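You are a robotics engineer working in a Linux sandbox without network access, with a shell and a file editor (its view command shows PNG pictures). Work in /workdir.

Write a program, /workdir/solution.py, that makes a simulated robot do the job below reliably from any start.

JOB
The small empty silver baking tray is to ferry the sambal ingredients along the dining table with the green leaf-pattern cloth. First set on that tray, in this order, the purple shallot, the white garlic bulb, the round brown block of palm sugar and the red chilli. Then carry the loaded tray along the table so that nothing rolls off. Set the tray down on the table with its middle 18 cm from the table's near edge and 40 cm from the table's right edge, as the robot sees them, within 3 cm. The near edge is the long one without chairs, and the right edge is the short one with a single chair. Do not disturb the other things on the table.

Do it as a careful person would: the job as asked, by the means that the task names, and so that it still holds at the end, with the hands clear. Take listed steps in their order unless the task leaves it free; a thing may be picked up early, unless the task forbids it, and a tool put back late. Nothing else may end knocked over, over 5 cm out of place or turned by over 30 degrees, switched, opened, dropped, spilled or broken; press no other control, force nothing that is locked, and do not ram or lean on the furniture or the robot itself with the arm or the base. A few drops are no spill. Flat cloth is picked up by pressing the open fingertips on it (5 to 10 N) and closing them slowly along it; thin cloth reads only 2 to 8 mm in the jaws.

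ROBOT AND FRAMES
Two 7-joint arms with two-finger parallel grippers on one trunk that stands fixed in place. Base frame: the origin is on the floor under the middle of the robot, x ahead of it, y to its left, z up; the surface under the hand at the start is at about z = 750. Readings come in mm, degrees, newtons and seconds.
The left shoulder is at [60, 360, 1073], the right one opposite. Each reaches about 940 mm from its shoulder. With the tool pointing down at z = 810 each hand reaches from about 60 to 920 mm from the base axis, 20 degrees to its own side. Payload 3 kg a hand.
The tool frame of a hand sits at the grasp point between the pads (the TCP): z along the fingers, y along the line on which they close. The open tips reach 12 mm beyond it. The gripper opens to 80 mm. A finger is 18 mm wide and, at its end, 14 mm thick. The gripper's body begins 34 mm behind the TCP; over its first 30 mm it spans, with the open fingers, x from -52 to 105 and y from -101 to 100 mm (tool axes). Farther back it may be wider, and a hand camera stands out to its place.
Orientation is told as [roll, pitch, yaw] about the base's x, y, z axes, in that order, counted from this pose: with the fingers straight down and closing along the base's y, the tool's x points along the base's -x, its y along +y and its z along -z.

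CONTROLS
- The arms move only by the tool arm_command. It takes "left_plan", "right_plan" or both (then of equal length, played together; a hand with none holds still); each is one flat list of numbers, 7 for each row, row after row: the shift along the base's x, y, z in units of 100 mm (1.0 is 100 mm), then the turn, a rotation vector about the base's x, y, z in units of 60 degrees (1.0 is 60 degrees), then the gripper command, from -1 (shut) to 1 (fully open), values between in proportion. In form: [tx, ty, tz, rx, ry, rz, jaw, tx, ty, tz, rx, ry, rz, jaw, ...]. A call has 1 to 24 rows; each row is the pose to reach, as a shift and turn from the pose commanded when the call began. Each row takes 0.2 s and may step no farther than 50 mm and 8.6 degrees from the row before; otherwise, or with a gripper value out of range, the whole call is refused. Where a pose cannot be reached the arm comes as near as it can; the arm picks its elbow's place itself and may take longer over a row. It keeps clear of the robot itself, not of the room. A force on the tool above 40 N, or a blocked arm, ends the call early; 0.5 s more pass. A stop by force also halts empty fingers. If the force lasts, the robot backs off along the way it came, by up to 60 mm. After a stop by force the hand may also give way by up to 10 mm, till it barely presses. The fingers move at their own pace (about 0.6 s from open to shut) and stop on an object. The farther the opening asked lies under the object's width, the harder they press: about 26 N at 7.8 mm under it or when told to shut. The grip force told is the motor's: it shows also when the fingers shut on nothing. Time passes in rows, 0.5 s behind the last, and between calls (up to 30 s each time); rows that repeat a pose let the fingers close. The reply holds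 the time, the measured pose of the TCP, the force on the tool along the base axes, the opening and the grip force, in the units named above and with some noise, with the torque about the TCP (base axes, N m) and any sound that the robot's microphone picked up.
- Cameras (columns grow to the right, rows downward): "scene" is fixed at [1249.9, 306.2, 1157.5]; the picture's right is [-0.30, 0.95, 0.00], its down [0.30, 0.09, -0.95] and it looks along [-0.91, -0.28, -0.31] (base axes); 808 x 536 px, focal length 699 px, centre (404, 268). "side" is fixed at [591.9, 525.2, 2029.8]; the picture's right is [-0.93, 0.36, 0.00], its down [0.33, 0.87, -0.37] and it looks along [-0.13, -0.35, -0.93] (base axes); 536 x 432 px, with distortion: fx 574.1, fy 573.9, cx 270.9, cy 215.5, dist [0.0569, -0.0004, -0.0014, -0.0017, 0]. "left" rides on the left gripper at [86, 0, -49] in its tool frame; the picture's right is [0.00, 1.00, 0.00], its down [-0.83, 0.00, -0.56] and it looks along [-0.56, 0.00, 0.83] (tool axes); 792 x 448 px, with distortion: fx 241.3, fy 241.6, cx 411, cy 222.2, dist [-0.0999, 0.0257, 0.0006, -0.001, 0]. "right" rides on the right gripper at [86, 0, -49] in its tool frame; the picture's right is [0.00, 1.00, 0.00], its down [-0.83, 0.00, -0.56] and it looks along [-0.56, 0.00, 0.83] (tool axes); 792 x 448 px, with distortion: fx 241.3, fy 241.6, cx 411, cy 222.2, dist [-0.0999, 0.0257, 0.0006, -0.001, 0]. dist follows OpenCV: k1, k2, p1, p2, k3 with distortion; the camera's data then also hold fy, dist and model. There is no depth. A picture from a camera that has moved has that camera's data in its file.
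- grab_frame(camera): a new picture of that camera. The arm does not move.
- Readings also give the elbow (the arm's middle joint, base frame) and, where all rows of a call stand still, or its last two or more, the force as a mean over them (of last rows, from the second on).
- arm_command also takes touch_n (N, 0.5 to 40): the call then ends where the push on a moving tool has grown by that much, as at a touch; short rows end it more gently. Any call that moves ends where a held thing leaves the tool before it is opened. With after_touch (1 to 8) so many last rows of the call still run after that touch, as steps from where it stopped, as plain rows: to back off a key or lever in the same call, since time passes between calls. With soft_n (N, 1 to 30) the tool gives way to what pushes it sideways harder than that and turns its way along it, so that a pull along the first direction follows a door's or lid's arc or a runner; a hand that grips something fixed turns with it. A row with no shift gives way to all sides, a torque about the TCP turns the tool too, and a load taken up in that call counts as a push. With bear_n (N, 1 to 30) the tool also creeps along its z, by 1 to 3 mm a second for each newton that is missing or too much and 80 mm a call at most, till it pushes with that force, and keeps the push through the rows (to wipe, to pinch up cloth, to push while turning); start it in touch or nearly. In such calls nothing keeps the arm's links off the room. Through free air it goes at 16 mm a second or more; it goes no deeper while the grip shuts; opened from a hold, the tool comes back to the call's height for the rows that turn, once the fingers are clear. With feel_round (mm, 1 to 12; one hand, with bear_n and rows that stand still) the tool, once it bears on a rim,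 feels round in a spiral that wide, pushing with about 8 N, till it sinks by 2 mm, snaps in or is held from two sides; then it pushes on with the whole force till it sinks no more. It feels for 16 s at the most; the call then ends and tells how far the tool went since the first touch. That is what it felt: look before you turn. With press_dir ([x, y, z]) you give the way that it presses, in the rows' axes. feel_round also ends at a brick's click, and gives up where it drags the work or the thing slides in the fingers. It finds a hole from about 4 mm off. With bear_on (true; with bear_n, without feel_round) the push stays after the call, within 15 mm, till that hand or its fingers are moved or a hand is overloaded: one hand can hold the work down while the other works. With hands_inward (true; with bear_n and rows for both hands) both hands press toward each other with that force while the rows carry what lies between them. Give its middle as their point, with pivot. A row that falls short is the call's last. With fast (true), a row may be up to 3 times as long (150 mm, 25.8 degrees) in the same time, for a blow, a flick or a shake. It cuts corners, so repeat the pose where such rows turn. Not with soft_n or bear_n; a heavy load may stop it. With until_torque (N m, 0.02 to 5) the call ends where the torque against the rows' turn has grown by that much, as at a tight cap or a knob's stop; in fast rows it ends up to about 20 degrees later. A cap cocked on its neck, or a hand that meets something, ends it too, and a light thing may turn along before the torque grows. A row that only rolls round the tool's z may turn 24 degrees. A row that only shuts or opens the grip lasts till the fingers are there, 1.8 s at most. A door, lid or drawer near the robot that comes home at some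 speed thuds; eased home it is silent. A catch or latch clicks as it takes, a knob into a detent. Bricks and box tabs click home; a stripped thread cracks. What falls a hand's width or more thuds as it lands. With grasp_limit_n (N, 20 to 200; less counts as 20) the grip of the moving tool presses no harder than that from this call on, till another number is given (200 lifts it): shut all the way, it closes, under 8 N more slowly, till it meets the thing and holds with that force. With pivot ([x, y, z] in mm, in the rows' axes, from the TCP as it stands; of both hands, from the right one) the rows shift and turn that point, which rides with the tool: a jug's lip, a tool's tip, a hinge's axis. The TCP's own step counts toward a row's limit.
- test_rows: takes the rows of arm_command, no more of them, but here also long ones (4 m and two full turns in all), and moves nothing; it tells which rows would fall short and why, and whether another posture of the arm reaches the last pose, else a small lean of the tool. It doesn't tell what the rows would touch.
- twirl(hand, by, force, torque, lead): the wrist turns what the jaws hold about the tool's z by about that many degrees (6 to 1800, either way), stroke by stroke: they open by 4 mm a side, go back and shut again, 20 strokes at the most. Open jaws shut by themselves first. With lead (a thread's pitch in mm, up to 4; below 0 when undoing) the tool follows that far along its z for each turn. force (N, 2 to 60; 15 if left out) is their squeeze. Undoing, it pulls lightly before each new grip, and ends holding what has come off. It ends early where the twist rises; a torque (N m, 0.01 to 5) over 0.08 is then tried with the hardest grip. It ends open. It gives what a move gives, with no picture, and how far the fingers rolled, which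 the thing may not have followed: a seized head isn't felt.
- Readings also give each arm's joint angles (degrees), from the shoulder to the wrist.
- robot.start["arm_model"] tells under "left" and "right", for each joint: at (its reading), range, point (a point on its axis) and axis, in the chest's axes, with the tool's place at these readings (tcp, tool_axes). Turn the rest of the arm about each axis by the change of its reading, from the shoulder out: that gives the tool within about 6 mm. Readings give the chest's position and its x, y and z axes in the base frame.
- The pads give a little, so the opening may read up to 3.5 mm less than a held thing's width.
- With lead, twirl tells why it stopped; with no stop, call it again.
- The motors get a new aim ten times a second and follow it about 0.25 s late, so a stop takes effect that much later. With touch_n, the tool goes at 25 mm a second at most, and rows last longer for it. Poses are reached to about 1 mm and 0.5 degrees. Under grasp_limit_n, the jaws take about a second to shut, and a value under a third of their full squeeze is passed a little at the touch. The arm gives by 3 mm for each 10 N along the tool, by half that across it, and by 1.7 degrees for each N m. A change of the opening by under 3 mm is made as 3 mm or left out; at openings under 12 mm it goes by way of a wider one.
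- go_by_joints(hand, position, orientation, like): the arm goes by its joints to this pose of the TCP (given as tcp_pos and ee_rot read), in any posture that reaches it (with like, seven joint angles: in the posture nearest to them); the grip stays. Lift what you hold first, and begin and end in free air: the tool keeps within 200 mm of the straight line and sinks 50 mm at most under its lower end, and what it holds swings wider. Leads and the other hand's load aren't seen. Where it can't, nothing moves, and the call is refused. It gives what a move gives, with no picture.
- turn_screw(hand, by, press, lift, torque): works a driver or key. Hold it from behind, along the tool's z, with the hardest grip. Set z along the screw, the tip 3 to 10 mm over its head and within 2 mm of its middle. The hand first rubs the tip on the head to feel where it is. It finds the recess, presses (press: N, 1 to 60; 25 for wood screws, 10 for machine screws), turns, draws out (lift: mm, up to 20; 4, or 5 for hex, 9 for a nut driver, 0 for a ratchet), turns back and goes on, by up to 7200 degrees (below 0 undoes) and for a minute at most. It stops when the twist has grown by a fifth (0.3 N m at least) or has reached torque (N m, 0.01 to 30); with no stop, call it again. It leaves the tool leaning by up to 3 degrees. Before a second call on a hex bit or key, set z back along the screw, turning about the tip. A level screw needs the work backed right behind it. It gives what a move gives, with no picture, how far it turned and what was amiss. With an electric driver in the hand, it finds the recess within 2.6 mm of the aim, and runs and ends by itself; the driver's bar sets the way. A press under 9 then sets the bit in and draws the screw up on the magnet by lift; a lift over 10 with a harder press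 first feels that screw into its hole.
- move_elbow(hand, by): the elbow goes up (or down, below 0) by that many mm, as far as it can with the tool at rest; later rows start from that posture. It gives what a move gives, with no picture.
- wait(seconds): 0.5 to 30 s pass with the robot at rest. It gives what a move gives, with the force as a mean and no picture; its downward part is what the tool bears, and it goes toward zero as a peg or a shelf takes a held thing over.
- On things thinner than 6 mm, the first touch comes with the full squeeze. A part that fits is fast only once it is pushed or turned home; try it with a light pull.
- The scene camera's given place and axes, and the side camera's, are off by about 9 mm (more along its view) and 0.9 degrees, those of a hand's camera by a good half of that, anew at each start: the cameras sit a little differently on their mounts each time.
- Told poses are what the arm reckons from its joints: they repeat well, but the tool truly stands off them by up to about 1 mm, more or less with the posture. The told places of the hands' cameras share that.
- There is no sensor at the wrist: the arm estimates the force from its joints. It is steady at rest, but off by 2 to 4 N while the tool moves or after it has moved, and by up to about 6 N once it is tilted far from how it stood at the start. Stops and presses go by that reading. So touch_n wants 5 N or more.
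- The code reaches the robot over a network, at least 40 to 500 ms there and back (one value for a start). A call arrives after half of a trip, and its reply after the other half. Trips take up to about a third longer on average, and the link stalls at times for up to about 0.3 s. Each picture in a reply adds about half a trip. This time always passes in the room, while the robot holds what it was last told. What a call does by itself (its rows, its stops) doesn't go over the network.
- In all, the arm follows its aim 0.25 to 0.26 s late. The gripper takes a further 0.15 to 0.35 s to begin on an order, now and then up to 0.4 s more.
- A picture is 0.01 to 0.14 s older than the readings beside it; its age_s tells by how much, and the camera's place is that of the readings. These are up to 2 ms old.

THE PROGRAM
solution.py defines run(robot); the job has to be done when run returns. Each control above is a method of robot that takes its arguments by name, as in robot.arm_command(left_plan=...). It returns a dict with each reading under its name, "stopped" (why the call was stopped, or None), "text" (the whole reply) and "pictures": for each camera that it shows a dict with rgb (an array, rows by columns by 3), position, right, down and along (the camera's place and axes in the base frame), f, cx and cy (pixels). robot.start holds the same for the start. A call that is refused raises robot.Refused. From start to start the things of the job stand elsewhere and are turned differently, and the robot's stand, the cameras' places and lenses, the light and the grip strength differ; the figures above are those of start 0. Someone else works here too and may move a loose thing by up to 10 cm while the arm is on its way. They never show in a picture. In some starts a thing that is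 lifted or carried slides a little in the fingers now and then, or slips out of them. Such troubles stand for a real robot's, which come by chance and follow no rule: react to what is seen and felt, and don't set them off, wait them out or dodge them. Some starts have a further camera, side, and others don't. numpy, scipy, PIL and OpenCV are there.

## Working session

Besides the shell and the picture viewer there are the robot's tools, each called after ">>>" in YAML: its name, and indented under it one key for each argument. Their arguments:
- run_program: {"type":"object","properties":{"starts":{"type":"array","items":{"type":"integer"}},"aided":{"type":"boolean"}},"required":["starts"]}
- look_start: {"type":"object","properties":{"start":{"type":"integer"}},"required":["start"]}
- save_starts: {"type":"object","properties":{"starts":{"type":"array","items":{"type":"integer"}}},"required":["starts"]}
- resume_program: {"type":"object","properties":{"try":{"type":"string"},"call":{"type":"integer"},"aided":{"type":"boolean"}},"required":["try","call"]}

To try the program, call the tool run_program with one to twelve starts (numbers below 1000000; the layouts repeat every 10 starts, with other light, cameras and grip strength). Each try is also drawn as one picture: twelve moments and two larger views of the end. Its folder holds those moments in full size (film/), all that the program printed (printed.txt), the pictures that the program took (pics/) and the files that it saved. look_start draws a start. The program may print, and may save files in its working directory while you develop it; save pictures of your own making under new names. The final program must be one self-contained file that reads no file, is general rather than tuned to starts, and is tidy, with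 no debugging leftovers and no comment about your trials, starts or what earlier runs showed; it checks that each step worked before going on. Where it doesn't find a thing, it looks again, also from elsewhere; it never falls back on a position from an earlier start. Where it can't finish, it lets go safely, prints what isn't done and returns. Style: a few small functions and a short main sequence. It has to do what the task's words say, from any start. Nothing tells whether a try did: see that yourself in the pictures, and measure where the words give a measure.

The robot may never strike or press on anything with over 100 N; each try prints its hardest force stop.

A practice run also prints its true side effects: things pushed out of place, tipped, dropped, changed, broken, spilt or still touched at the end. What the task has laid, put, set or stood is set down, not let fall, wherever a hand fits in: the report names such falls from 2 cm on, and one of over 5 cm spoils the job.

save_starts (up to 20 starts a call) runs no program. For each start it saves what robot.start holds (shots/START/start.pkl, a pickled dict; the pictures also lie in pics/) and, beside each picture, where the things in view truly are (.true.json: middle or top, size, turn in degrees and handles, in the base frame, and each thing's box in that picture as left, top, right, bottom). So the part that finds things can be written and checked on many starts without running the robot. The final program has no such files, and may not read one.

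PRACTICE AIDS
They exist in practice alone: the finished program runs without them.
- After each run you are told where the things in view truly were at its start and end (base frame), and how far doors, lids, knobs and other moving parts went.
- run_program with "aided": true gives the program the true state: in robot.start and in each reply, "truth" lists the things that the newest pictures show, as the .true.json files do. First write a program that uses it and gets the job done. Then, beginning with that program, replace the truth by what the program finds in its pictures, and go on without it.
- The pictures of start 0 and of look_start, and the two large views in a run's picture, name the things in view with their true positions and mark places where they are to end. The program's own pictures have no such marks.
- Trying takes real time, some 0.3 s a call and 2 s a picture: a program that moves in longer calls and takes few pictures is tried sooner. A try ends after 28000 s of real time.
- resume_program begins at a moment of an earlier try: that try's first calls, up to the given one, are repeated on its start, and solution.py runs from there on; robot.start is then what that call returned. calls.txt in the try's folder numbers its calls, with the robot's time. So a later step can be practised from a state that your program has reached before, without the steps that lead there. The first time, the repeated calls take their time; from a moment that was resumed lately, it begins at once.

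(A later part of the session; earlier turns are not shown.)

>>> run_program:
  starts: [80,81,82,83,84,85,86,87,88,89]

```text
start 80: the program ran to its end; ended at 203 s after 132 calls; force stops 0; side effects: none; picture: runs/023_start80/film.png
truly, at the start (base frame, mm): shallot middle [540.0, -33.0, 770.0], turned -61.0 degrees; cake tin top [493.0, 358.0, 754.0], turned -90.0 degrees; garlic bulb middle [655.0, -44.0, 774.0], turned 148.0 degrees; palm sugar block middle [573.0, 110.0, 772.0], turned 137.0 degrees; chilli middle [478.0, -249.0, 758.0], turned 11.0 degrees; cake tin middle [493.0, 358.0, 761.0], turned -90.0 degrees; dining table top [850.0, 72.0, 750.0], turned -90.0 degrees; tea spoon middle [745.0, 410.0, 756.0], turned -65.0 degrees; table spoon middle [780.0, 250.0, 752.0], turned -30.0 degrees; tea spoon middle [745.0, 520.0, 756.0], turned -65.0 degrees; coffee cup middle [856.0, 440.0, 789.0], turned 180.0 degrees; nasi lemak packet middle [801.0, 79.0, 773.0]; tiffin lid middle [800.0, -290.0, 833.0], turned -90.0 degrees; melamine plate middle [800.0, 80.0, 761.0], turned -90.0 degrees; sugar bowl middle [900.0, 260.0, 771.0], turned -90.0 degrees; tiffin tin middle [800.0, -290.0, 780.0], turned -90.0 degrees
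truly, at the end (base frame, mm): shallot middle [655.0, -224.0, 774.0], turned -76.0 degrees; cake tin top [606.0, -230.0, 754.0], turned -90.0 degrees; garlic bulb middle [564.0, -217.0, 778.0], turned 147.0 degrees; palm sugar block middle [609.0, -261.0, 776.0], turned 137.0 degrees; chilli middle [626.0, -176.0, 762.0], turned 6.0 degrees; cake tin middle [606.0, -230.0, 761.0], turned -90.0 degrees; dining table top [850.0, 72.0, 750.0], turned -90.0 degrees

start 81: the program ran to its end; ended at 216 s after 131 calls; force stops 0; side effects: none; picture: runs/023_start81/film.png
truly, at the start (base frame, mm): shallot middle [601.0, 106.0, 770.0], turned -159.0 degrees; cake tin top [471.0, 142.0, 754.0], turned -90.0 degrees; garlic bulb middle [500.0, -170.0, 774.0], turned -32.0 degrees; palm sugar block middle [603.0, -18.0, 772.0], turned -17.0 degrees; chilli middle [435.0, -85.0, 758.0], turned 17.0 degrees; cake tin middle [471.0, 142.0, 761.0], turned -90.0 degrees; dining table top [800.0, 73.0, 750.0], turned -90.0 degrees; tiffin lid middle [750.0, -290.0, 833.0], turned -90.0 degrees; tiffin tin middle [750.0, -290.0, 780.0], turned -90.0 degrees; table spoon middle [730.0, 250.0, 752.0], turned -30.0 degrees; tiffin tin middle [750.0, -435.0, 780.0], turned -90.0 degrees; nasi lemak packet middle [751.0, 79.0, 773.0]; melamine plate middle [750.0, 80.0, 761.0], turned -90.0 degrees; tea spoon middle [695.0, 410.0, 756.0], turned -65.0 degrees; sugar bowl middle [850.0, 260.0, 771.0], turned -90.0 degrees; coffee cup middle [806.0, 440.0, 789.0], turned 180.0 degrees
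truly, at the end (base frame, mm): shallot middle [608.0, -221.0, 774.0], turned -176.0 degrees; cake tin top [556.0, -228.0, 754.0], turned -90.0 degrees; garlic bulb middle [514.0, -215.0, 778.0], turned -32.0 degrees; palm sugar block middle [560.0, -258.0, 776.0], turned -46.0 degrees; chilli middle [569.0, -173.0, 762.0], turned 6.0 degrees; cake tin middle [556.0, -228.0, 761.0], turned -90.0 degrees; dining table top [800.0, 73.0, 750.0], turned -90.0 degrees

start 82: the program ran to its end; ended at 267 s after 133 calls; force stops 0; side effects: none; picture: runs/023_start82/film.png
truly, at the start (base frame, mm): shallot middle [525.0, 3.0, 770.0], turned -77.0 degrees; cake tin top [578.0, 142.0, 754.0], turned -90.0 degrees; garlic bulb middle [589.0, -8.0, 774.0], turned -180.0 degrees; palm sugar block middle [828.0, -133.0, 772.0], turned 153.0 degrees; chilli middle [665.0, -220.0, 758.0], turned 70.0 degrees; cake tin middle [578.0, 142.0, 761.0], turned -90.0 degrees; dining table top [900.0, 72.0, 750.0], turned -90.0 degrees; table spoon middle [830.0, 250.0, 752.0], turned -30.0 degrees; tiffin lid middle [850.0, -290.0, 833.0], turned -90.0 degrees; nasi lemak packet middle [851.0, 79.0, 773.0]; melamine plate middle [850.0, 80.0, 761.0], turned -90.0 degrees; tiffin tin middle [850.0, -290.0, 780.0], turned -90.0 degrees; tea spoon middle [795.0, 410.0, 756.0], turned -65.0 degrees; tiffin tin middle [850.0, -435.0, 780.0], turned -90.0 degrees; sugar bowl middle [950.0, 260.0, 771.0], turned -90.0 degrees
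truly, at the end (base frame, mm): shallot middle [709.0, -226.0, 774.0], turned -32.0 degrees; cake tin top [658.0, -230.0, 754.0], turned -90.0 degrees; garlic bulb middle [616.0, -218.0, 778.0], turned -135.0 degrees; palm sugar block middle [662.0, -262.0, 776.0], turned 168.0 degrees; chilli middle [667.0, -175.0, 762.0], turned 7.0 degrees; cake tin middle [658.0, -230.0, 761.0], turned -90.0 degrees; dining table top [900.0, 72.0, 750.0], turned -90.0 degrees

start 83: the program ran to its end; ended at 228 s after 133 calls; force stops 0; side effects: none; picture: runs/023_start83/film.png
truly, at the start (base frame, mm): shallot middle [589.0, -102.0, 770.0], turned 59.0 degrees; cake tin top [537.0, 120.0, 754.0], turned -90.0 degrees; garlic bulb middle [467.0, -197.0, 774.0], turned 79.0 degrees; palm sugar block middle [681.0, -106.0, 772.0], turned -106.0 degrees; chilli middle [603.0, -205.0, 758.0], turned 152.0 degrees; cake tin middle [537.0, 120.0, 761.0], turned -90.0 degrees; dining table top [850.0, 72.0, 750.0], turned -90.0 degrees; tiffin lid middle [800.0, -290.0, 833.0], turned -90.0 degrees; tiffin tin middle [800.0, -290.0, 780.0], turned -90.0 degrees; tiffin tin middle [800.0, -435.0, 780.0], turned -90.0 degrees
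truly, at the end (base frame, mm): shallot middle [658.0, -223.0, 774.0], turned 41.0 degrees; cake tin top [607.0, -229.0, 754.0], turned -90.0 degrees; garlic bulb middle [565.0, -216.0, 778.0], turned 66.0 degrees; palm sugar block middle [611.0, -260.0, 776.0], turned -106.0 degrees; chilli middle [600.0, -178.0, 762.0], turned -172.0 degrees; cake tin middle [607.0, -229.0, 761.0], turned -90.0 degrees; dining table top [850.0, 72.0, 750.0], turned -90.0 degrees

start 84: the program ran to its end; ended at 249 s after 136 calls; force stops 0; side effects: none; picture: runs/023_start84/film.png
truly, at the start (base frame, mm): shallot middle [521.0, -78.0, 770.0], turned 93.0 degrees; cake tin top [504.0, 293.0, 754.0], turned -90.0 degrees; garlic bulb middle [600.0, -312.0, 774.0], turned 120.0 degrees; palm sugar block middle [520.0, -178.0, 772.0], turned 67.0 degrees; chilli middle [635.0, -88.0, 758.0], turned 50.0 degrees; cake tin middle [504.0, 293.0, 761.0], turned -90.0 degrees; dining table top [850.0, 23.0, 750.0], turned -90.0 degrees; tiffin lid middle [800.0, -340.0, 833.0], turned -90.0 degrees; nasi lemak packet middle [801.0, 29.0, 773.0]; melamine plate middle [800.0, 30.0, 761.0], turned -90.0 degrees; table spoon middle [780.0, 200.0, 752.0], turned -30.0 degrees; tiffin tin middle [800.0, -340.0, 780.0], turned -90.0 degrees; tiffin tin middle [800.0, -485.0, 780.0], turned -90.0 degrees
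truly, at the end (base frame, mm): shallot middle [655.0, -276.0, 774.0], turned 79.0 degrees; cake tin top [606.0, -280.0, 754.0], turned -90.0 degrees; garlic bulb middle [564.0, -268.0, 778.0], turned 121.0 degrees; palm sugar block middle [611.0, -311.0, 776.0], turned 68.0 degrees; chilli middle [618.0, -226.0, 762.0], turned 7.0 degrees; cake tin middle [606.0, -280.0, 761.0], turned -90.0 degrees; dining table top [850.0, 23.0, 750.0], turned -90.0 degrees

start 85: the program ran to its end; ended at 233 s after 135 calls; force stops 0; side effects: none; picture: runs/023_start85/film.png
truly, at the start (base frame, mm): shallot middle [572.0, 29.0, 770.0], turned -78.0 degrees; cake tin top [489.0, 323.0, 754.0], turned -90.0 degrees; garlic bulb middle [513.0, -338.0, 774.0], turned -138.0 degrees; palm sugar block middle [600.0, 151.0, 772.0], turned -163.0 degrees; chilli middle [654.0, -25.0, 758.0], turned -83.0 degrees; cake tin middle [489.0, 323.0, 761.0], turned -90.0 degrees; dining table top [850.0, 22.0, 750.0], turned -90.0 degrees; tiffin lid middle [800.0, -340.0, 833.0], turned -90.0 degrees; table spoon middle [780.0, 200.0, 752.0], turned -30.0 degrees; tea spoon middle [745.0, 360.0, 756.0], turned -65.0 degrees; tiffin tin middle [800.0, -340.0, 780.0], turned -90.0 degrees; nasi lemak packet middle [801.0, 29.0, 773.0]; melamine plate middle [800.0, 30.0, 761.0], turned -90.0 degrees
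truly, at the end (base frame, mm): shallot middle [657.0, -272.0, 774.0], turned -106.0 degrees; cake tin top [606.0, -278.0, 754.0], turned -90.0 degrees; garlic bulb middle [563.0, -266.0, 778.0], turned -140.0 degrees; palm sugar block middle [611.0, -309.0, 776.0], turned -162.0 degrees; chilli middle [618.0, -226.0, 762.0], turned -7.0 degrees; cake tin middle [606.0, -278.0, 761.0], turned -90.0 degrees; dining table top [850.0, 22.0, 750.0], turned -90.0 degrees

start 86: the program ran to its end; ended at 201 s after 134 calls; force stops 0; side effects: none; picture: runs/023_start86/film.png
truly, at the start (base frame, mm): shallot middle [629.0, 135.0, 770.0], turned 171.0 degrees; cake tin top [497.0, 178.0, 754.0], turned -90.0 degrees; garlic bulb middle [617.0, 1.0, 774.0], turned 101.0 degrees; palm sugar block middle [611.0, -218.0, 772.0], turned -44.0 degrees; chilli middle [766.0, -129.0, 758.0], turned 150.0 degrees; cake tin middle [497.0, 178.0, 761.0], turned -90.0 degrees; dining table top [850.0, 73.0, 750.0], turned -90.0 degrees; tiffin lid middle [800.0, -290.0, 833.0], turned -90.0 degrees; tiffin tin middle [800.0, -290.0, 780.0], turned -90.0 degrees; table spoon middle [780.0, 250.0, 752.0], turned -30.0 degrees; tiffin tin middle [800.0, -435.0, 780.0], turned -90.0 degrees; tea spoon middle [745.0, 410.0, 756.0], turned -65.0 degrees; nasi lemak packet middle [801.0, 79.0, 773.0]; melamine plate middle [800.0, 80.0, 761.0], turned -90.0 degrees; sugar bowl middle [900.0, 260.0, 771.0], turned -90.0 degrees; coffee cup middle [856.0, 440.0, 789.0], turned 180.0 degrees
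truly, at the end (base frame, mm): shallot middle [656.0, -226.0, 774.0], turned 154.0 degrees; cake tin top [606.0, -230.0, 754.0], turned -91.0 degrees; garlic bulb middle [563.0, -216.0, 778.0], turned 101.0 degrees; palm sugar block middle [610.0, -261.0, 776.0], turned -40.0 degrees; chilli middle [601.0, -178.0, 762.0], turned -173.0 degrees; cake tin middle [606.0, -230.0, 761.0], turned -91.0 degrees; dining table top [850.0, 73.0, 750.0], turned -90.0 degrees

start 87: the program ran to its end; ended at 279 s after 151 calls; force stops 0; side effects: none; picture: runs/023_start87/film.png
truly, at the start (base frame, mm): shallot middle [484.0, 204.0, 770.0], turned -137.0 degrees; cake tin top [512.0, 343.0, 754.0], turned -90.0 degrees; garlic bulb middle [573.0, -202.0, 774.0], turned 95.0 degrees; palm sugar block middle [476.0, 31.0, 772.0], turned -109.0 degrees; chilli middle [730.0, -109.0, 758.0], turned -137.0 degrees; cake tin middle [512.0, 343.0, 761.0], turned -90.0 degrees; dining table top [800.0, 72.0, 750.0], turned -90.0 degrees; tiffin lid middle [750.0, -290.0, 833.0], turned -90.0 degrees; tiffin tin middle [750.0, -290.0, 780.0], turned -90.0 degrees; tea spoon middle [695.0, 410.0, 756.0], turned -65.0 degrees; table spoon middle [730.0, 250.0, 752.0], turned -30.0 degrees; nasi lemak packet middle [751.0, 79.0, 773.0]; tea spoon middle [695.0, 520.0, 756.0], turned -65.0 degrees; coffee cup middle [806.0, 440.0, 789.0], turned 180.0 degrees; melamine plate middle [750.0, 80.0, 761.0], turned -90.0 degrees; sugar bowl middle [850.0, 260.0, 771.0], turned -90.0 degrees
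truly, at the end (base frame, mm): shallot middle [605.0, -220.0, 774.0], turned 177.0 degrees; cake tin top [556.0, -227.0, 754.0], turned -90.0 degrees; garlic bulb middle [512.0, -215.0, 778.0], turned 95.0 degrees; palm sugar block middle [559.0, -258.0, 776.0], turned -120.0 degrees; chilli middle [546.0, -176.0, 762.0], turned -173.0 degrees; cake tin middle [556.0, -227.0, 761.0], turned -90.0 degrees; dining table top [800.0, 72.0, 750.0], turned -90.0 degrees

start 88: the program ran to its end; ended at 243 s after 134 calls; force stops 0; side effects: none; picture: runs/023_start88/film.png
truly, at the start (base frame, mm): shallot middle [440.0, -167.0, 770.0], turned -11.0 degrees; cake tin top [509.0, 172.0, 754.0], turned -90.0 degrees; garlic bulb middle [505.0, -168.0, 774.0], turned 9.0 degrees; palm sugar block middle [623.0, -83.0, 772.0], turned 177.0 degrees; chilli middle [497.0, -303.0, 758.0], turned 91.0 degrees; cake tin middle [509.0, 172.0, 761.0], turned -90.0 degrees; dining table top [800.0, 73.0, 750.0], turned -90.0 degrees; tiffin lid middle [750.0, -290.0, 833.0], turned -90.0 degrees; tiffin tin middle [750.0, -290.0, 780.0], turned -90.0 degrees; tiffin tin middle [750.0, -435.0, 780.0], turned -90.0 degrees
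truly, at the end (base frame, mm): shallot middle [606.0, -219.0, 774.0], turned -26.0 degrees; cake tin top [556.0, -228.0, 754.0], turned -90.0 degrees; garlic bulb middle [513.0, -214.0, 778.0], turned 9.0 degrees; palm sugar block middle [560.0, -258.0, 776.0], turned 161.0 degrees; chilli middle [565.0, -186.0, 761.0], turned -2.0 degrees; cake tin middle [556.0, -228.0, 761.0], turned -90.0 degrees; dining table top [800.0, 73.0, 750.0], turned -90.0 degrees

start 89: the program ran to its end; ended at 274 s after 132 calls; force stops 0; side effects: none; picture: runs/023_start89/film.png
truly, at the start (base frame, mm): shallot middle [524.0, 160.0, 770.0], turned -67.0 degrees; cake tin top [451.0, 341.0, 754.0], turned -90.0 degrees; garlic bulb middle [533.0, -37.0, 774.0], turned -41.0 degrees; palm sugar block middle [538.0, 56.0, 772.0], turned 125.0 degrees; chilli middle [634.0, -173.0, 758.0], turned -104.0 degrees; cake tin middle [451.0, 341.0, 761.0], turned -90.0 degrees; dining table top [800.0, 122.0, 750.0], turned -90.0 degrees; tiffin lid middle [750.0, -240.0, 833.0], turned -90.0 degrees; tiffin tin middle [750.0, -240.0, 780.0], turned -90.0 degrees; tiffin tin middle [750.0, -385.0, 780.0], turned -90.0 degrees; tea spoon middle [695.0, 460.0, 756.0], turned -65.0 degrees; table spoon middle [730.0, 300.0, 752.0], turned -30.0 degrees; sauce dish middle [870.0, -70.0, 761.0], turned -90.0 degrees; coffee cup middle [806.0, 490.0, 789.0], turned 180.0 degrees; nasi lemak packet middle [751.0, 129.0, 773.0]; tea spoon middle [695.0, 570.0, 756.0], turned -65.0 degrees
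truly, at the end (base frame, mm): shallot middle [607.0, -177.0, 774.0], turned -81.0 degrees; cake tin top [557.0, -179.0, 754.0], turned -90.0 degrees; garlic bulb middle [516.0, -167.0, 778.0], turned -55.0 degrees; palm sugar block middle [561.0, -211.0, 776.0], turned 112.0 degrees; chilli middle [562.0, -126.0, 762.0], turned 8.0 degrees; cake tin middle [557.0, -179.0, 761.0], turned -90.0 degrees; dining table top [800.0, 122.0, 750.0], turned -90.0 degrees
```

```bash
cd /workdir && python3 - <<'EOF'
import numpy as np
ends = {80:((850,72),(606,-230),[(655,-224),(564,-217),(609,-261),(626,-176)]),
81:((800,73),(556,-228),[(608,-221),(514,-215),(560,-258),(569,-173)]),
82:((900,72),(658,-230),[(709,-226),(616,-218),(662,-262),(667,-175)]),
83:((850,72),(607,-229),[(658,-223),(565,-216),(611,-260),(600,-178)]),
84:((850,23),(606,-280),[(655,-276),(564,-268),(611,-311),(618,-226)]),
85:((850,22),(606,-278),[(657,-272),(563,-266),(611,-309),(618,-226)]),
86:((850,73),(606,-230),[(656,-226),(563,-216),(610,-261),(601,-178)]),
87:((800,72),(556,-227),[(605,-220),(512,-215),(559,-258),(546,-176)]),
88:((800,73),(556,-228),[(606,-219),(513,-214),(560,-258),(565,-186)]),
89:((800,122),(557,-179),[(607,-177),(516,-167),(561,-211),(562,-126)])}
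for s,(t,tr,th) in ends.items():
    g=np.subtract(t,(247,300)); print(s,'off goal',np.round(np.linalg.norm(np.subtract(tr,g)),1),'things rel',np.abs(np.subtract(th,tr)).max(0))
EOF
for s in 80 81 82 83 84 85 86 87 88 89; do echo "$s printed: $(wc -c < runs/023_start$s/printed.txt) ; $(grep -c -i -E 'left the tool|limit|blocked|thud' runs/023_start$s/calls.txt)"; done; head -40 runs/023_start87/calls.txt | cut -c1-170; diff solution.py runs/023_start80/solution.py && echo same
```

```text
80 off goal 3.6 things rel [49 54]
81 off goal 3.2 things rel [52 55]
82 off goal 5.4 things rel [51 55]
83 off goal 4.1 things rel [51 51]
84 off goal 4.2 things rel [49 54]
85 off goal 3.0 things rel [51 52]
86 off goal 4.2 things rel [50 52]
87 off goal 3.2 things rel [49 51]
88 off goal 3.2 things rel [50 42]
89 off goal 4.1 things rel [50 53]
80 printed: 0 ; 0
81 printed: 0 ; 0
82 printed: 0 ; 0
83 printed: 0 ; 0
84 printed: 0 ; 0
85 printed: 0 ; 0
86 printed: 0 ; 0
87 printed: 0 ; 0
88 printed: 0 ; 0
89 printed: 0 ; 0
1 2.2 s arm_command
2 2.5 s grab_frame
3 3.1 s grab_frame
4 5.9 s arm_command
5 6.2 s grab_frame
6 6.6 s grab_frame
7 10.1 s arm_command
8 10.4 s grab_frame
9 10.8 s grab_frame
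10 12.7 s arm_command
11 13.0 s grab_frame
12 13.4 s grab_frame
13 15.2 s arm_command
14 15.5 s grab_frame
15 15.9 s grab_frame
16 19.3 s arm_command
17 19.6 s grab_frame
18 20.0 s grab_frame
19 32.8 s arm_command
20 33.1 s test_rows
21 35.9 s arm_command
22 36.1 s grab_frame
23 37.7 s arm_command
24 37.9 s grab_frame
25 39.2 s arm_command
26 43.0 s arm_command
27 45.2 s arm_command
28 48.9 s arm_command
29 49.1 s grab_frame
30 53.1 s arm_command
31 54.5 s arm_command
32 56.5 s arm_command
33 56.7 s grab_frame
34 57.3 s test_rows
35 61.7 s arm_command
36 62.0 s grab_frame
37 63.5 s arm_command
38 63.7 s grab_frame
39 65.2 s arm_command
40 69.7 s arm_command
same
```

View /workdir/runs/023_start87/film.png

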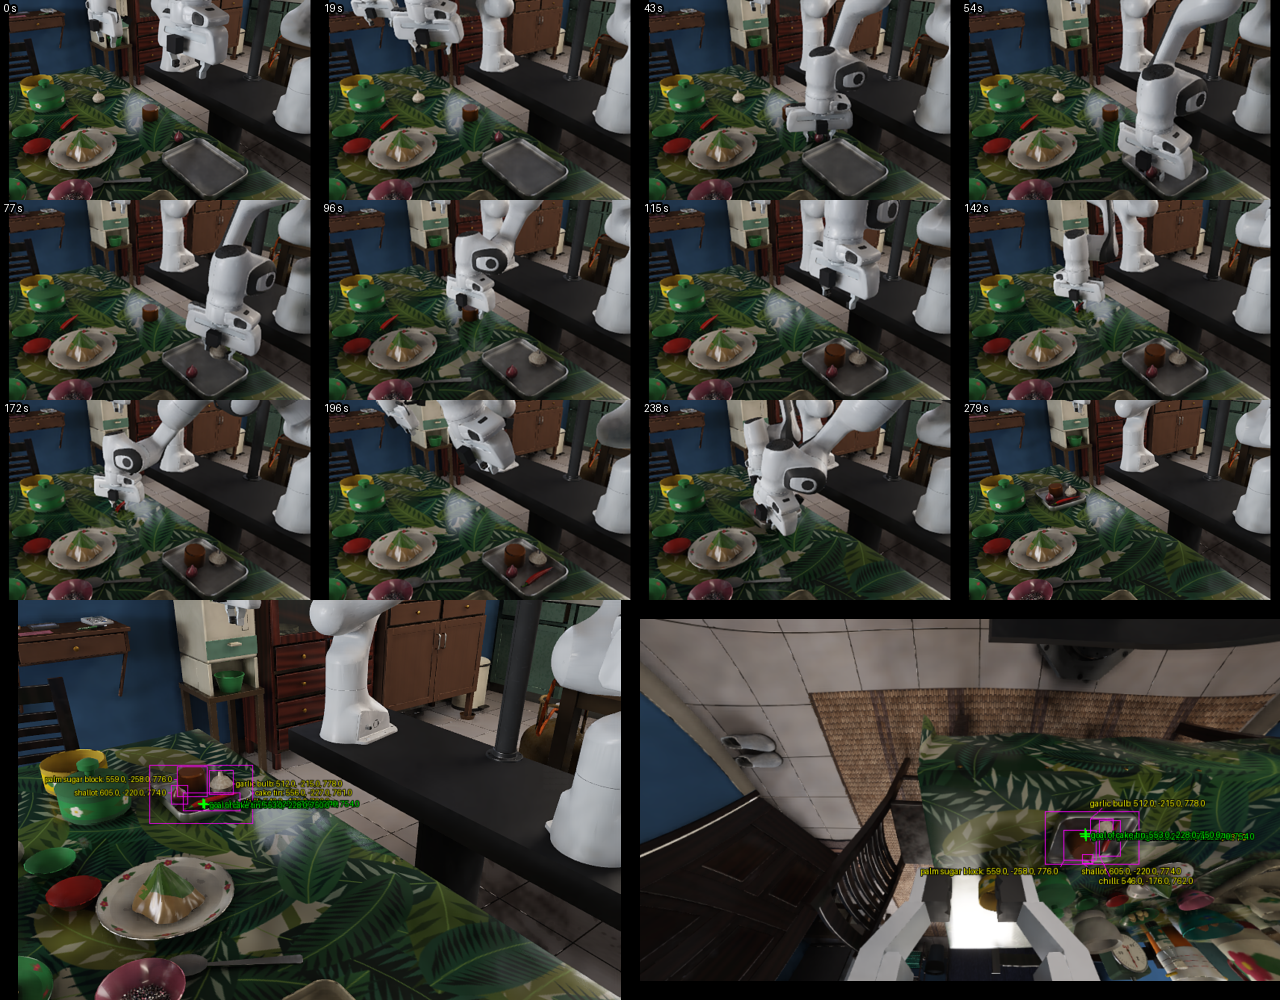

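View /workdir/runs/023_start88/film.png

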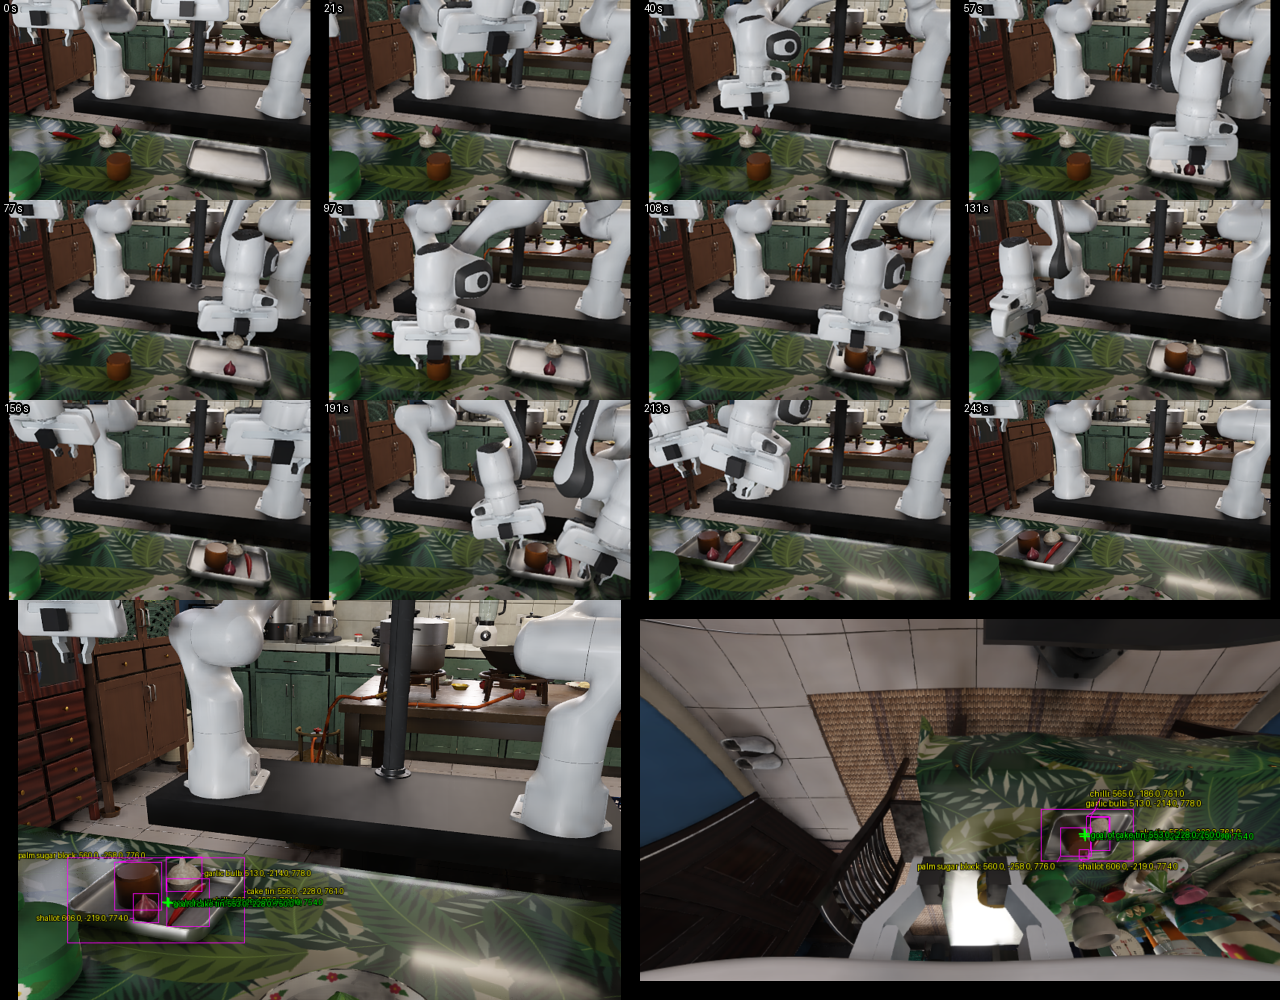

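```bash
cd /workdir && for s in 80 81 82 83 84 85 86 87 88 89; do echo "$s pictures $(grep -c grab_frame runs/023_start$s/calls.txt) plans-tested $(grep -c test_rows runs/023_start$s/calls.txt)"; done
```

```text
80 pictures 56 plans-tested 5
81 pictures 56 plans-tested 5
82 pictures 56 plans-tested 5
83 pictures 56 plans-tested 5
84 pictures 56 plans-tested 5
85 pictures 56 plans-tested 5
86 pictures 56 plans-tested 5
87 pictures 60 plans-tested 6
88 pictures 56 plans-tested 5
89 pictures 56 plans-tested 5
```

>>> run_program:
  starts: [41730,90211,5582,731043,12864,304995,66106,8127,250378,917459]

```text
start 41730: the program ran to its end; ended at 245 s after 134 calls; force stops 0; side effects: none; picture: runs/024_start41730/film.png
truly, at the start (base frame, mm): shallot middle [540.0, -33.0, 770.0], turned -61.0 degrees; cake tin top [493.0, 358.0, 754.0], turned -90.0 degrees; garlic bulb middle [655.0, -44.0, 774.0], turned 148.0 degrees; palm sugar block middle [573.0, 110.0, 772.0], turned 137.0 degrees; chilli middle [478.0, -249.0, 758.0], turned 11.0 degrees; cake tin middle [493.0, 358.0, 761.0], turned -90.0 degrees; dining table top [850.0, 72.0, 750.0], turned -90.0 degrees; tiffin lid middle [800.0, -290.0, 833.0], turned -90.0 degrees; tiffin tin middle [800.0, -290.0, 780.0], turned -90.0 degrees; tiffin tin middle [800.0, -435.0, 780.0], turned -90.0 degrees; table spoon middle [780.0, 250.0, 752.0], turned -30.0 degrees; tea spoon middle [745.0, 410.0, 756.0], turned -65.0 degrees; sauce dish middle [920.0, -120.0, 761.0], turned -90.0 degrees; nasi lemak packet middle [801.0, 79.0, 773.0]; melamine plate middle [800.0, 80.0, 761.0], turned -90.0 degrees; sauce dish middle [910.0, -10.0, 761.0], turned -90.0 degrees
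truly, at the end (base frame, mm): shallot middle [655.0, -224.0, 774.0], turned -76.0 degrees; cake tin top [606.0, -228.0, 754.0], turned -90.0 degrees; garlic bulb middle [563.0, -217.0, 778.0], turned 147.0 degrees; palm sugar block middle [609.0, -260.0, 776.0], turned 122.0 degrees; chilli middle [629.0, -175.0, 766.0], turned 6.0 degrees; cake tin middle [606.0, -228.0, 761.0], turned -90.0 degrees; dining table top [850.0, 72.0, 750.0], turned -90.0 degrees

start 90211: the program ran to its end; ended at 200 s after 131 calls; force stops 0; side effects: none; picture: runs/024_start90211/film.png
truly, at the start (base frame, mm): shallot middle [601.0, 106.0, 770.0], turned -159.0 degrees; cake tin top [471.0, 142.0, 754.0], turned -90.0 degrees; garlic bulb middle [500.0, -170.0, 774.0], turned -32.0 degrees; palm sugar block middle [603.0, -18.0, 772.0], turned -17.0 degrees; chilli middle [435.0, -85.0, 758.0], turned 17.0 degrees; cake tin middle [471.0, 142.0, 761.0], turned -90.0 degrees; dining table top [800.0, 72.0, 750.0], turned -90.0 degrees; tiffin lid middle [750.0, -290.0, 833.0], turned -90.0 degrees; tiffin tin middle [750.0, -290.0, 780.0], turned -90.0 degrees; tiffin tin middle [750.0, -435.0, 780.0], turned -90.0 degrees; table spoon middle [730.0, 250.0, 752.0], turned -30.0 degrees; nasi lemak packet middle [751.0, 79.0, 773.0]; melamine plate middle [750.0, 80.0, 761.0], turned -90.0 degrees; tea spoon middle [695.0, 410.0, 756.0], turned -65.0 degrees; sauce dish middle [870.0, -120.0, 761.0], turned -90.0 degrees; sugar bowl middle [850.0, 260.0, 771.0], turned -90.0 degrees
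truly, at the end (base frame, mm): shallot middle [609.0, -223.0, 774.0], turned -175.0 degrees; cake tin top [558.0, -228.0, 754.0], turned -90.0 degrees; garlic bulb middle [516.0, -215.0, 778.0], turned -38.0 degrees; palm sugar block middle [561.0, -259.0, 776.0], turned -32.0 degrees; chilli middle [567.0, -174.0, 762.0], turned 6.0 degrees; cake tin middle [558.0, -228.0, 761.0], turned -90.0 degrees; dining table top [800.0, 72.0, 750.0], turned -90.0 degrees

start 5582: the program ran to its end; ended at 243 s after 133 calls; force stops 0; side effects: none; picture: runs/024_start5582/film.png
truly, at the start (base frame, mm): shallot middle [525.0, 3.0, 770.0], turned -77.0 degrees; cake tin top [578.0, 142.0, 754.0], turned -90.0 degrees; garlic bulb middle [589.0, -8.0, 774.0], turned -180.0 degrees; palm sugar block middle [828.0, -133.0, 772.0], turned 153.0 degrees; chilli middle [665.0, -220.0, 758.0], turned 70.0 degrees; cake tin middle [578.0, 142.0, 761.0], turned -90.0 degrees; dining table top [900.0, 72.0, 750.0], turned -90.0 degrees; table spoon middle [830.0, 250.0, 752.0], turned -30.0 degrees; nasi lemak packet middle [851.0, 79.0, 773.0]; melamine plate middle [850.0, 80.0, 761.0], turned -90.0 degrees; tiffin lid middle [850.0, -290.0, 833.0], turned -90.0 degrees; tea spoon middle [795.0, 410.0, 756.0], turned -65.0 degrees; tiffin tin middle [850.0, -290.0, 780.0], turned -90.0 degrees
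truly, at the end (base frame, mm): shallot middle [708.0, -224.0, 774.0], turned -33.0 degrees; cake tin top [657.0, -229.0, 754.0], turned -90.0 degrees; garlic bulb middle [615.0, -216.0, 778.0], turned -150.0 degrees; palm sugar block middle [660.0, -261.0, 776.0], turned 168.0 degrees; chilli middle [668.0, -176.0, 762.0], turned 8.0 degrees; cake tin middle [657.0, -229.0, 761.0], turned -90.0 degrees; dining table top [900.0, 72.0, 750.0], turned -90.0 degrees

start 731043: the program ran to its end; ended at 205 s after 133 calls; force stops 0; side effects: none; picture: runs/024_start731043/film.png
truly, at the start (base frame, mm): shallot middle [589.0, -102.0, 770.0], turned 59.0 degrees; cake tin top [537.0, 120.0, 754.0], turned -90.0 degrees; garlic bulb middle [467.0, -197.0, 774.0], turned 79.0 degrees; palm sugar block middle [681.0, -106.0, 772.0], turned -106.0 degrees; chilli middle [603.0, -205.0, 758.0], turned 152.0 degrees; cake tin middle [537.0, 120.0, 761.0], turned -90.0 degrees; dining table top [850.0, 72.0, 750.0], turned -90.0 degrees; nasi lemak packet middle [801.0, 79.0, 773.0]; table spoon middle [780.0, 250.0, 752.0], turned -30.0 degrees; melamine plate middle [800.0, 80.0, 761.0], turned -90.0 degrees; sugar bowl middle [900.0, 260.0, 771.0], turned -90.0 degrees; tea spoon middle [745.0, 410.0, 756.0], turned -65.0 degrees; sauce dish middle [910.0, -10.0, 761.0], turned -90.0 degrees; coffee cup middle [856.0, 440.0, 789.0], turned 180.0 degrees; tiffin lid middle [800.0, -290.0, 833.0], turned -90.0 degrees; candlenut middle [1024.0, 141.0, 765.0], turned 110.0 degrees
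truly, at the end (base frame, mm): shallot middle [656.0, -224.0, 774.0], turned 43.0 degrees; cake tin top [606.0, -230.0, 754.0], turned -90.0 degrees; garlic bulb middle [563.0, -218.0, 778.0], turned 65.0 degrees; palm sugar block middle [609.0, -262.0, 776.0], turned -106.0 degrees; chilli middle [599.0, -179.0, 762.0], turned -172.0 degrees; cake tin middle [606.0, -230.0, 761.0], turned -90.0 degrees; dining table top [850.0, 72.0, 750.0], turned -90.0 degrees

start 12864: the program ran to its end; ended at 252 s after 138 calls; force stops 0; side effects: none; picture: runs/024_start12864/film.png
truly, at the start (base frame, mm): shallot middle [521.0, -78.0, 770.0], turned 93.0 degrees; cake tin top [504.0, 293.0, 754.0], turned -90.0 degrees; garlic bulb middle [600.0, -312.0, 774.0], turned 120.0 degrees; palm sugar block middle [520.0, -178.0, 772.0], turned 67.0 degrees; chilli middle [635.0, -88.0, 758.0], turned 50.0 degrees; cake tin middle [504.0, 293.0, 761.0], turned -90.0 degrees; dining table top [850.0, 23.0, 750.0], turned -90.0 degrees; table spoon middle [780.0, 200.0, 752.0], turned -30.0 degrees; tea spoon middle [745.0, 360.0, 756.0], turned -65.0 degrees; nasi lemak packet middle [801.0, 29.0, 773.0]; melamine plate middle [800.0, 30.0, 761.0], turned -90.0 degrees; sugar bowl middle [900.0, 210.0, 771.0], turned -90.0 degrees; tiffin lid middle [800.0, -340.0, 833.0], turned -90.0 degrees; coffee cup middle [856.0, 390.0, 789.0], turned 180.0 degrees; tea spoon middle [745.0, 470.0, 756.0], turned -65.0 degrees; tiffin tin middle [800.0, -340.0, 780.0], turned -90.0 degrees
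truly, at the end (base frame, mm): shallot middle [657.0, -275.0, 774.0], turned 78.0 degrees; cake tin top [607.0, -279.0, 754.0], turned -90.0 degrees; garlic bulb middle [562.0, -267.0, 778.0], turned 115.0 degrees; palm sugar block middle [611.0, -312.0, 776.0], turned 68.0 degrees; chilli middle [618.0, -226.0, 762.0], turned 8.0 degrees; cake tin middle [607.0, -279.0, 761.0], turned -90.0 degrees; dining table top [850.0, 23.0, 750.0], turned -90.0 degrees

start 304995: the program ran to its end; ended at 279 s after 136 calls; force stops 0; side effects: none; picture: runs/024_start304995/film.png
truly, at the start (base frame, mm): shallot middle [572.0, 29.0, 770.0], turned -78.0 degrees; cake tin top [489.0, 323.0, 754.0], turned -90.0 degrees; garlic bulb middle [513.0, -338.0, 774.0], turned -138.0 degrees; palm sugar block middle [600.0, 151.0, 772.0], turned -163.0 degrees; chilli middle [654.0, -25.0, 758.0], turned -83.0 degrees; cake tin middle [489.0, 323.0, 761.0], turned -90.0 degrees; dining table top [850.0, 22.0, 750.0], turned -90.0 degrees; tiffin lid middle [800.0, -340.0, 833.0], turned -90.0 degrees; tiffin tin middle [800.0, -340.0, 780.0], turned -90.0 degrees; nasi lemak packet middle [801.0, 29.0, 773.0]; table spoon middle [780.0, 200.0, 752.0], turned -30.0 degrees; melamine plate middle [800.0, 30.0, 761.0], turned -90.0 degrees; sauce dish middle [920.0, -170.0, 761.0], turned -90.0 degrees; tea spoon middle [745.0, 360.0, 756.0], turned -65.0 degrees; tiffin tin middle [800.0, -485.0, 780.0], turned -90.0 degrees; sauce dish middle [910.0, -60.0, 761.0], turned -90.0 degrees
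truly, at the end (base frame, mm): shallot middle [660.0, -273.0, 774.0], turned -94.0 degrees; cake tin top [609.0, -279.0, 754.0], turned -90.0 degrees; garlic bulb middle [567.0, -267.0, 778.0], turned -139.0 degrees; palm sugar block middle [611.0, -311.0, 776.0], turned -178.0 degrees; chilli middle [620.0, -226.0, 762.0], turned 8.0 degrees; cake tin middle [609.0, -279.0, 761.0], turned -90.0 degrees; dining table top [850.0, 22.0, 750.0], turned -90.0 degrees

start 66106: the program ran to its end; ended at 210 s after 133 calls; force stops 0; side effects: none; picture: runs/024_start66106/film.png
truly, at the start (base frame, mm): shallot middle [629.0, 135.0, 770.0], turned 171.0 degrees; cake tin top [497.0, 178.0, 754.0], turned -90.0 degrees; garlic bulb middle [617.0, 1.0, 774.0], turned 101.0 degrees; palm sugar block middle [611.0, -218.0, 772.0], turned -44.0 degrees; chilli middle [766.0, -129.0, 758.0], turned 150.0 degrees; cake tin middle [497.0, 178.0, 761.0], turned -90.0 degrees; dining table top [850.0, 72.0, 750.0], turned -90.0 degrees; tiffin lid middle [800.0, -290.0, 833.0], turned -90.0 degrees; tiffin tin middle [800.0, -290.0, 780.0], turned -90.0 degrees; tiffin tin middle [800.0, -435.0, 780.0], turned -90.0 degrees; table spoon middle [780.0, 250.0, 752.0], turned -30.0 degrees; sauce dish middle [920.0, -120.0, 761.0], turned -90.0 degrees; tea spoon middle [745.0, 410.0, 756.0], turned -65.0 degrees; nasi lemak packet middle [801.0, 79.0, 773.0]; melamine plate middle [800.0, 80.0, 761.0], turned -90.0 degrees; sauce dish middle [910.0, -10.0, 761.0], turned -90.0 degrees
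truly, at the end (base frame, mm): shallot middle [657.0, -222.0, 774.0], turned 155.0 degrees; cake tin top [608.0, -227.0, 754.0], turned -91.0 degrees; garlic bulb middle [565.0, -214.0, 778.0], turned 100.0 degrees; palm sugar block middle [612.0, -258.0, 776.0], turned -45.0 degrees; chilli middle [599.0, -173.0, 762.0], turned -176.0 degrees; cake tin middle [608.0, -227.0, 761.0], turned -91.0 degrees; dining table top [850.0, 72.0, 750.0], turned -90.0 degrees

start 8127: the program ran to its end; ended at 259 s after 149 calls; force stops 0; side effects: none; picture: runs/024_start8127/film.png
truly, at the start (base frame, mm): shallot middle [484.0, 204.0, 770.0], turned -137.0 degrees; cake tin top [512.0, 343.0, 754.0], turned -90.0 degrees; garlic bulb middle [573.0, -202.0, 774.0], turned 95.0 degrees; palm sugar block middle [476.0, 31.0, 772.0], turned -109.0 degrees; chilli middle [730.0, -109.0, 758.0], turned -137.0 degrees; cake tin middle [512.0, 343.0, 761.0], turned -90.0 degrees; dining table top [800.0, 72.0, 750.0], turned -90.0 degrees; table spoon middle [730.0, 250.0, 752.0], turned -30.0 degrees; tiffin lid middle [750.0, -290.0, 833.0], turned -90.0 degrees; tea spoon middle [695.0, 410.0, 756.0], turned -65.0 degrees; tiffin tin middle [750.0, -290.0, 780.0], turned -90.0 degrees; nasi lemak packet middle [751.0, 79.0, 773.0]; melamine plate middle [750.0, 80.0, 761.0], turned -90.0 degrees; tea spoon middle [695.0, 520.0, 756.0], turned -65.0 degrees; sugar bowl middle [850.0, 260.0, 771.0], turned -90.0 degrees; coffee cup middle [806.0, 440.0, 789.0], turned 180.0 degrees
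truly, at the end (base frame, mm): shallot middle [610.0, -221.0, 774.0], turned 179.0 degrees; cake tin top [558.0, -226.0, 754.0], turned -90.0 degrees; garlic bulb middle [516.0, -219.0, 778.0], turned 92.0 degrees; palm sugar block middle [564.0, -259.0, 776.0], turned -123.0 degrees; chilli middle [551.0, -178.0, 762.0], turned -171.0 degrees; cake tin middle [558.0, -226.0, 761.0], turned -90.0 degrees; dining table top [800.0, 72.0, 750.0], turned -90.0 degrees

start 250378: the program ran to its end; ended at 266 s after 134 calls; force stops 0; side effects: none; picture: runs/024_start250378/film.png
truly, at the start (base frame, mm): shallot middle [440.0, -167.0, 770.0], turned -11.0 degrees; cake tin top [509.0, 172.0, 754.0], turned -90.0 degrees; garlic bulb middle [505.0, -168.0, 774.0], turned 9.0 degrees; palm sugar block middle [623.0, -83.0, 772.0], turned 177.0 degrees; chilli middle [497.0, -303.0, 758.0], turned 91.0 degrees; cake tin middle [509.0, 172.0, 761.0], turned -90.0 degrees; dining table top [800.0, 72.0, 750.0], turned -90.0 degrees; nasi lemak packet middle [751.0, 79.0, 773.0]; melamine plate middle [750.0, 80.0, 761.0], turned -90.0 degrees; sauce dish middle [860.0, -10.0, 761.0], turned -90.0 degrees; tiffin lid middle [750.0, -290.0, 833.0], turned -90.0 degrees; tiffin tin middle [750.0, -435.0, 780.0], turned -90.0 degrees; table spoon middle [730.0, 250.0, 752.0], turned -30.0 degrees; tiffin tin middle [750.0, -290.0, 780.0], turned -90.0 degrees; sauce dish middle [870.0, -120.0, 761.0], turned -90.0 degrees; sugar bowl middle [850.0, 260.0, 771.0], turned -90.0 degrees
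truly, at the end (base frame, mm): shallot middle [610.0, -220.0, 774.0], turned -25.0 degrees; cake tin top [559.0, -227.0, 754.0], turned -91.0 degrees; garlic bulb middle [517.0, -214.0, 778.0], turned 4.0 degrees; palm sugar block middle [564.0, -259.0, 776.0], turned 161.0 degrees; chilli middle [568.0, -172.0, 762.0], turned 7.0 degrees; cake tin middle [559.0, -227.0, 761.0], turned -91.0 degrees; dining table top [800.0, 72.0, 750.0], turned -90.0 degrees

start 917459: the program ran to its end; ended at 245 s after 131 calls; force stops 0; side effects: none; picture: runs/024_start917459/film.png
truly, at the start (base frame, mm): shallot middle [524.0, 160.0, 770.0], turned -67.0 degrees; cake tin top [451.0, 341.0, 754.0], turned -90.0 degrees; garlic bulb middle [533.0, -37.0, 774.0], turned -41.0 degrees; palm sugar block middle [538.0, 56.0, 772.0], turned 125.0 degrees; chilli middle [634.0, -173.0, 758.0], turned -104.0 degrees; cake tin middle [451.0, 341.0, 761.0], turned -90.0 degrees; dining table top [800.0, 122.0, 750.0], turned -90.0 degrees; tiffin lid middle [750.0, -240.0, 833.0], turned -90.0 degrees; tiffin tin middle [750.0, -240.0, 780.0], turned -90.0 degrees; tiffin tin middle [750.0, -385.0, 780.0], turned -90.0 degrees; table spoon middle [730.0, 300.0, 752.0], turned -30.0 degrees; nasi lemak packet middle [751.0, 129.0, 773.0]; melamine plate middle [750.0, 130.0, 761.0], turned -90.0 degrees; tea spoon middle [695.0, 460.0, 756.0], turned -65.0 degrees; sugar bowl middle [850.0, 310.0, 771.0], turned -90.0 degrees; coffee cup middle [806.0, 490.0, 789.0], turned 180.0 degrees
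truly, at the end (base frame, mm): shallot middle [607.0, -173.0, 774.0], turned -83.0 degrees; cake tin top [556.0, -178.0, 754.0], turned -91.0 degrees; garlic bulb middle [513.0, -165.0, 778.0], turned -54.0 degrees; palm sugar block middle [558.0, -210.0, 776.0], turned 110.0 degrees; chilli middle [563.0, -126.0, 762.0], turned 6.0 degrees; cake tin middle [556.0, -178.0, 761.0], turned -91.0 degrees; dining table top [800.0, 122.0, 750.0], turned -90.0 degrees
```

```bash
cd /workdir && for d in runs/024_*; do echo "$d pictures $(grep -c grab_frame $d/calls.txt) plans $(grep -c test_rows $d/calls.txt) printed $(wc -c < $d/printed.txt)"; done; ls runs/024_start41730/pics | grep png | tail -32 | tr '\n' ' '; ls runs/024_start41730/film
```

```text
runs/024_start12864 pictures 56 plans 5 printed 0
runs/024_start250378 pictures 56 plans 5 printed 0
runs/024_start304995 pictures 56 plans 5 printed 0
runs/024_start41730 pictures 57 plans 5 printed 0
runs/024_start5582 pictures 56 plans 5 printed 0
runs/024_start66106 pictures 56 plans 5 printed 0
runs/024_start731043 pictures 56 plans 5 printed 0
runs/024_start8127 pictures 59 plans 6 printed 0
runs/024_start90211 pictures 56 plans 5 printed 0
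runs/024_start917459 pictures 56 plans 5 printed 0
083_left.png 085_left.png 094_left.png 100_left.png 104_left.png 105_right.png 107_left.png 108_right.png 110_left.png 111_right.png 114_left.png 115_right.png 117_left.png 118_right.png 120_left.png 121_right.png 125_left.png 126_right.png 138_left.png 139_right.png 143_left.png 144_right.png 146_left.png 147_right.png 149_left.png 150_right.png 152_left.png 153_right.png 156_left.png 157_right.png 159_left.png 160_right.png 00_0s.png
01_16s.png
02_39s.png
03_63s.png
04_83s.png
05_96s.png
06_116s.png
07_131s.png
08_159s.png
09_195s.png
10_220s.png
11_245s.png
```

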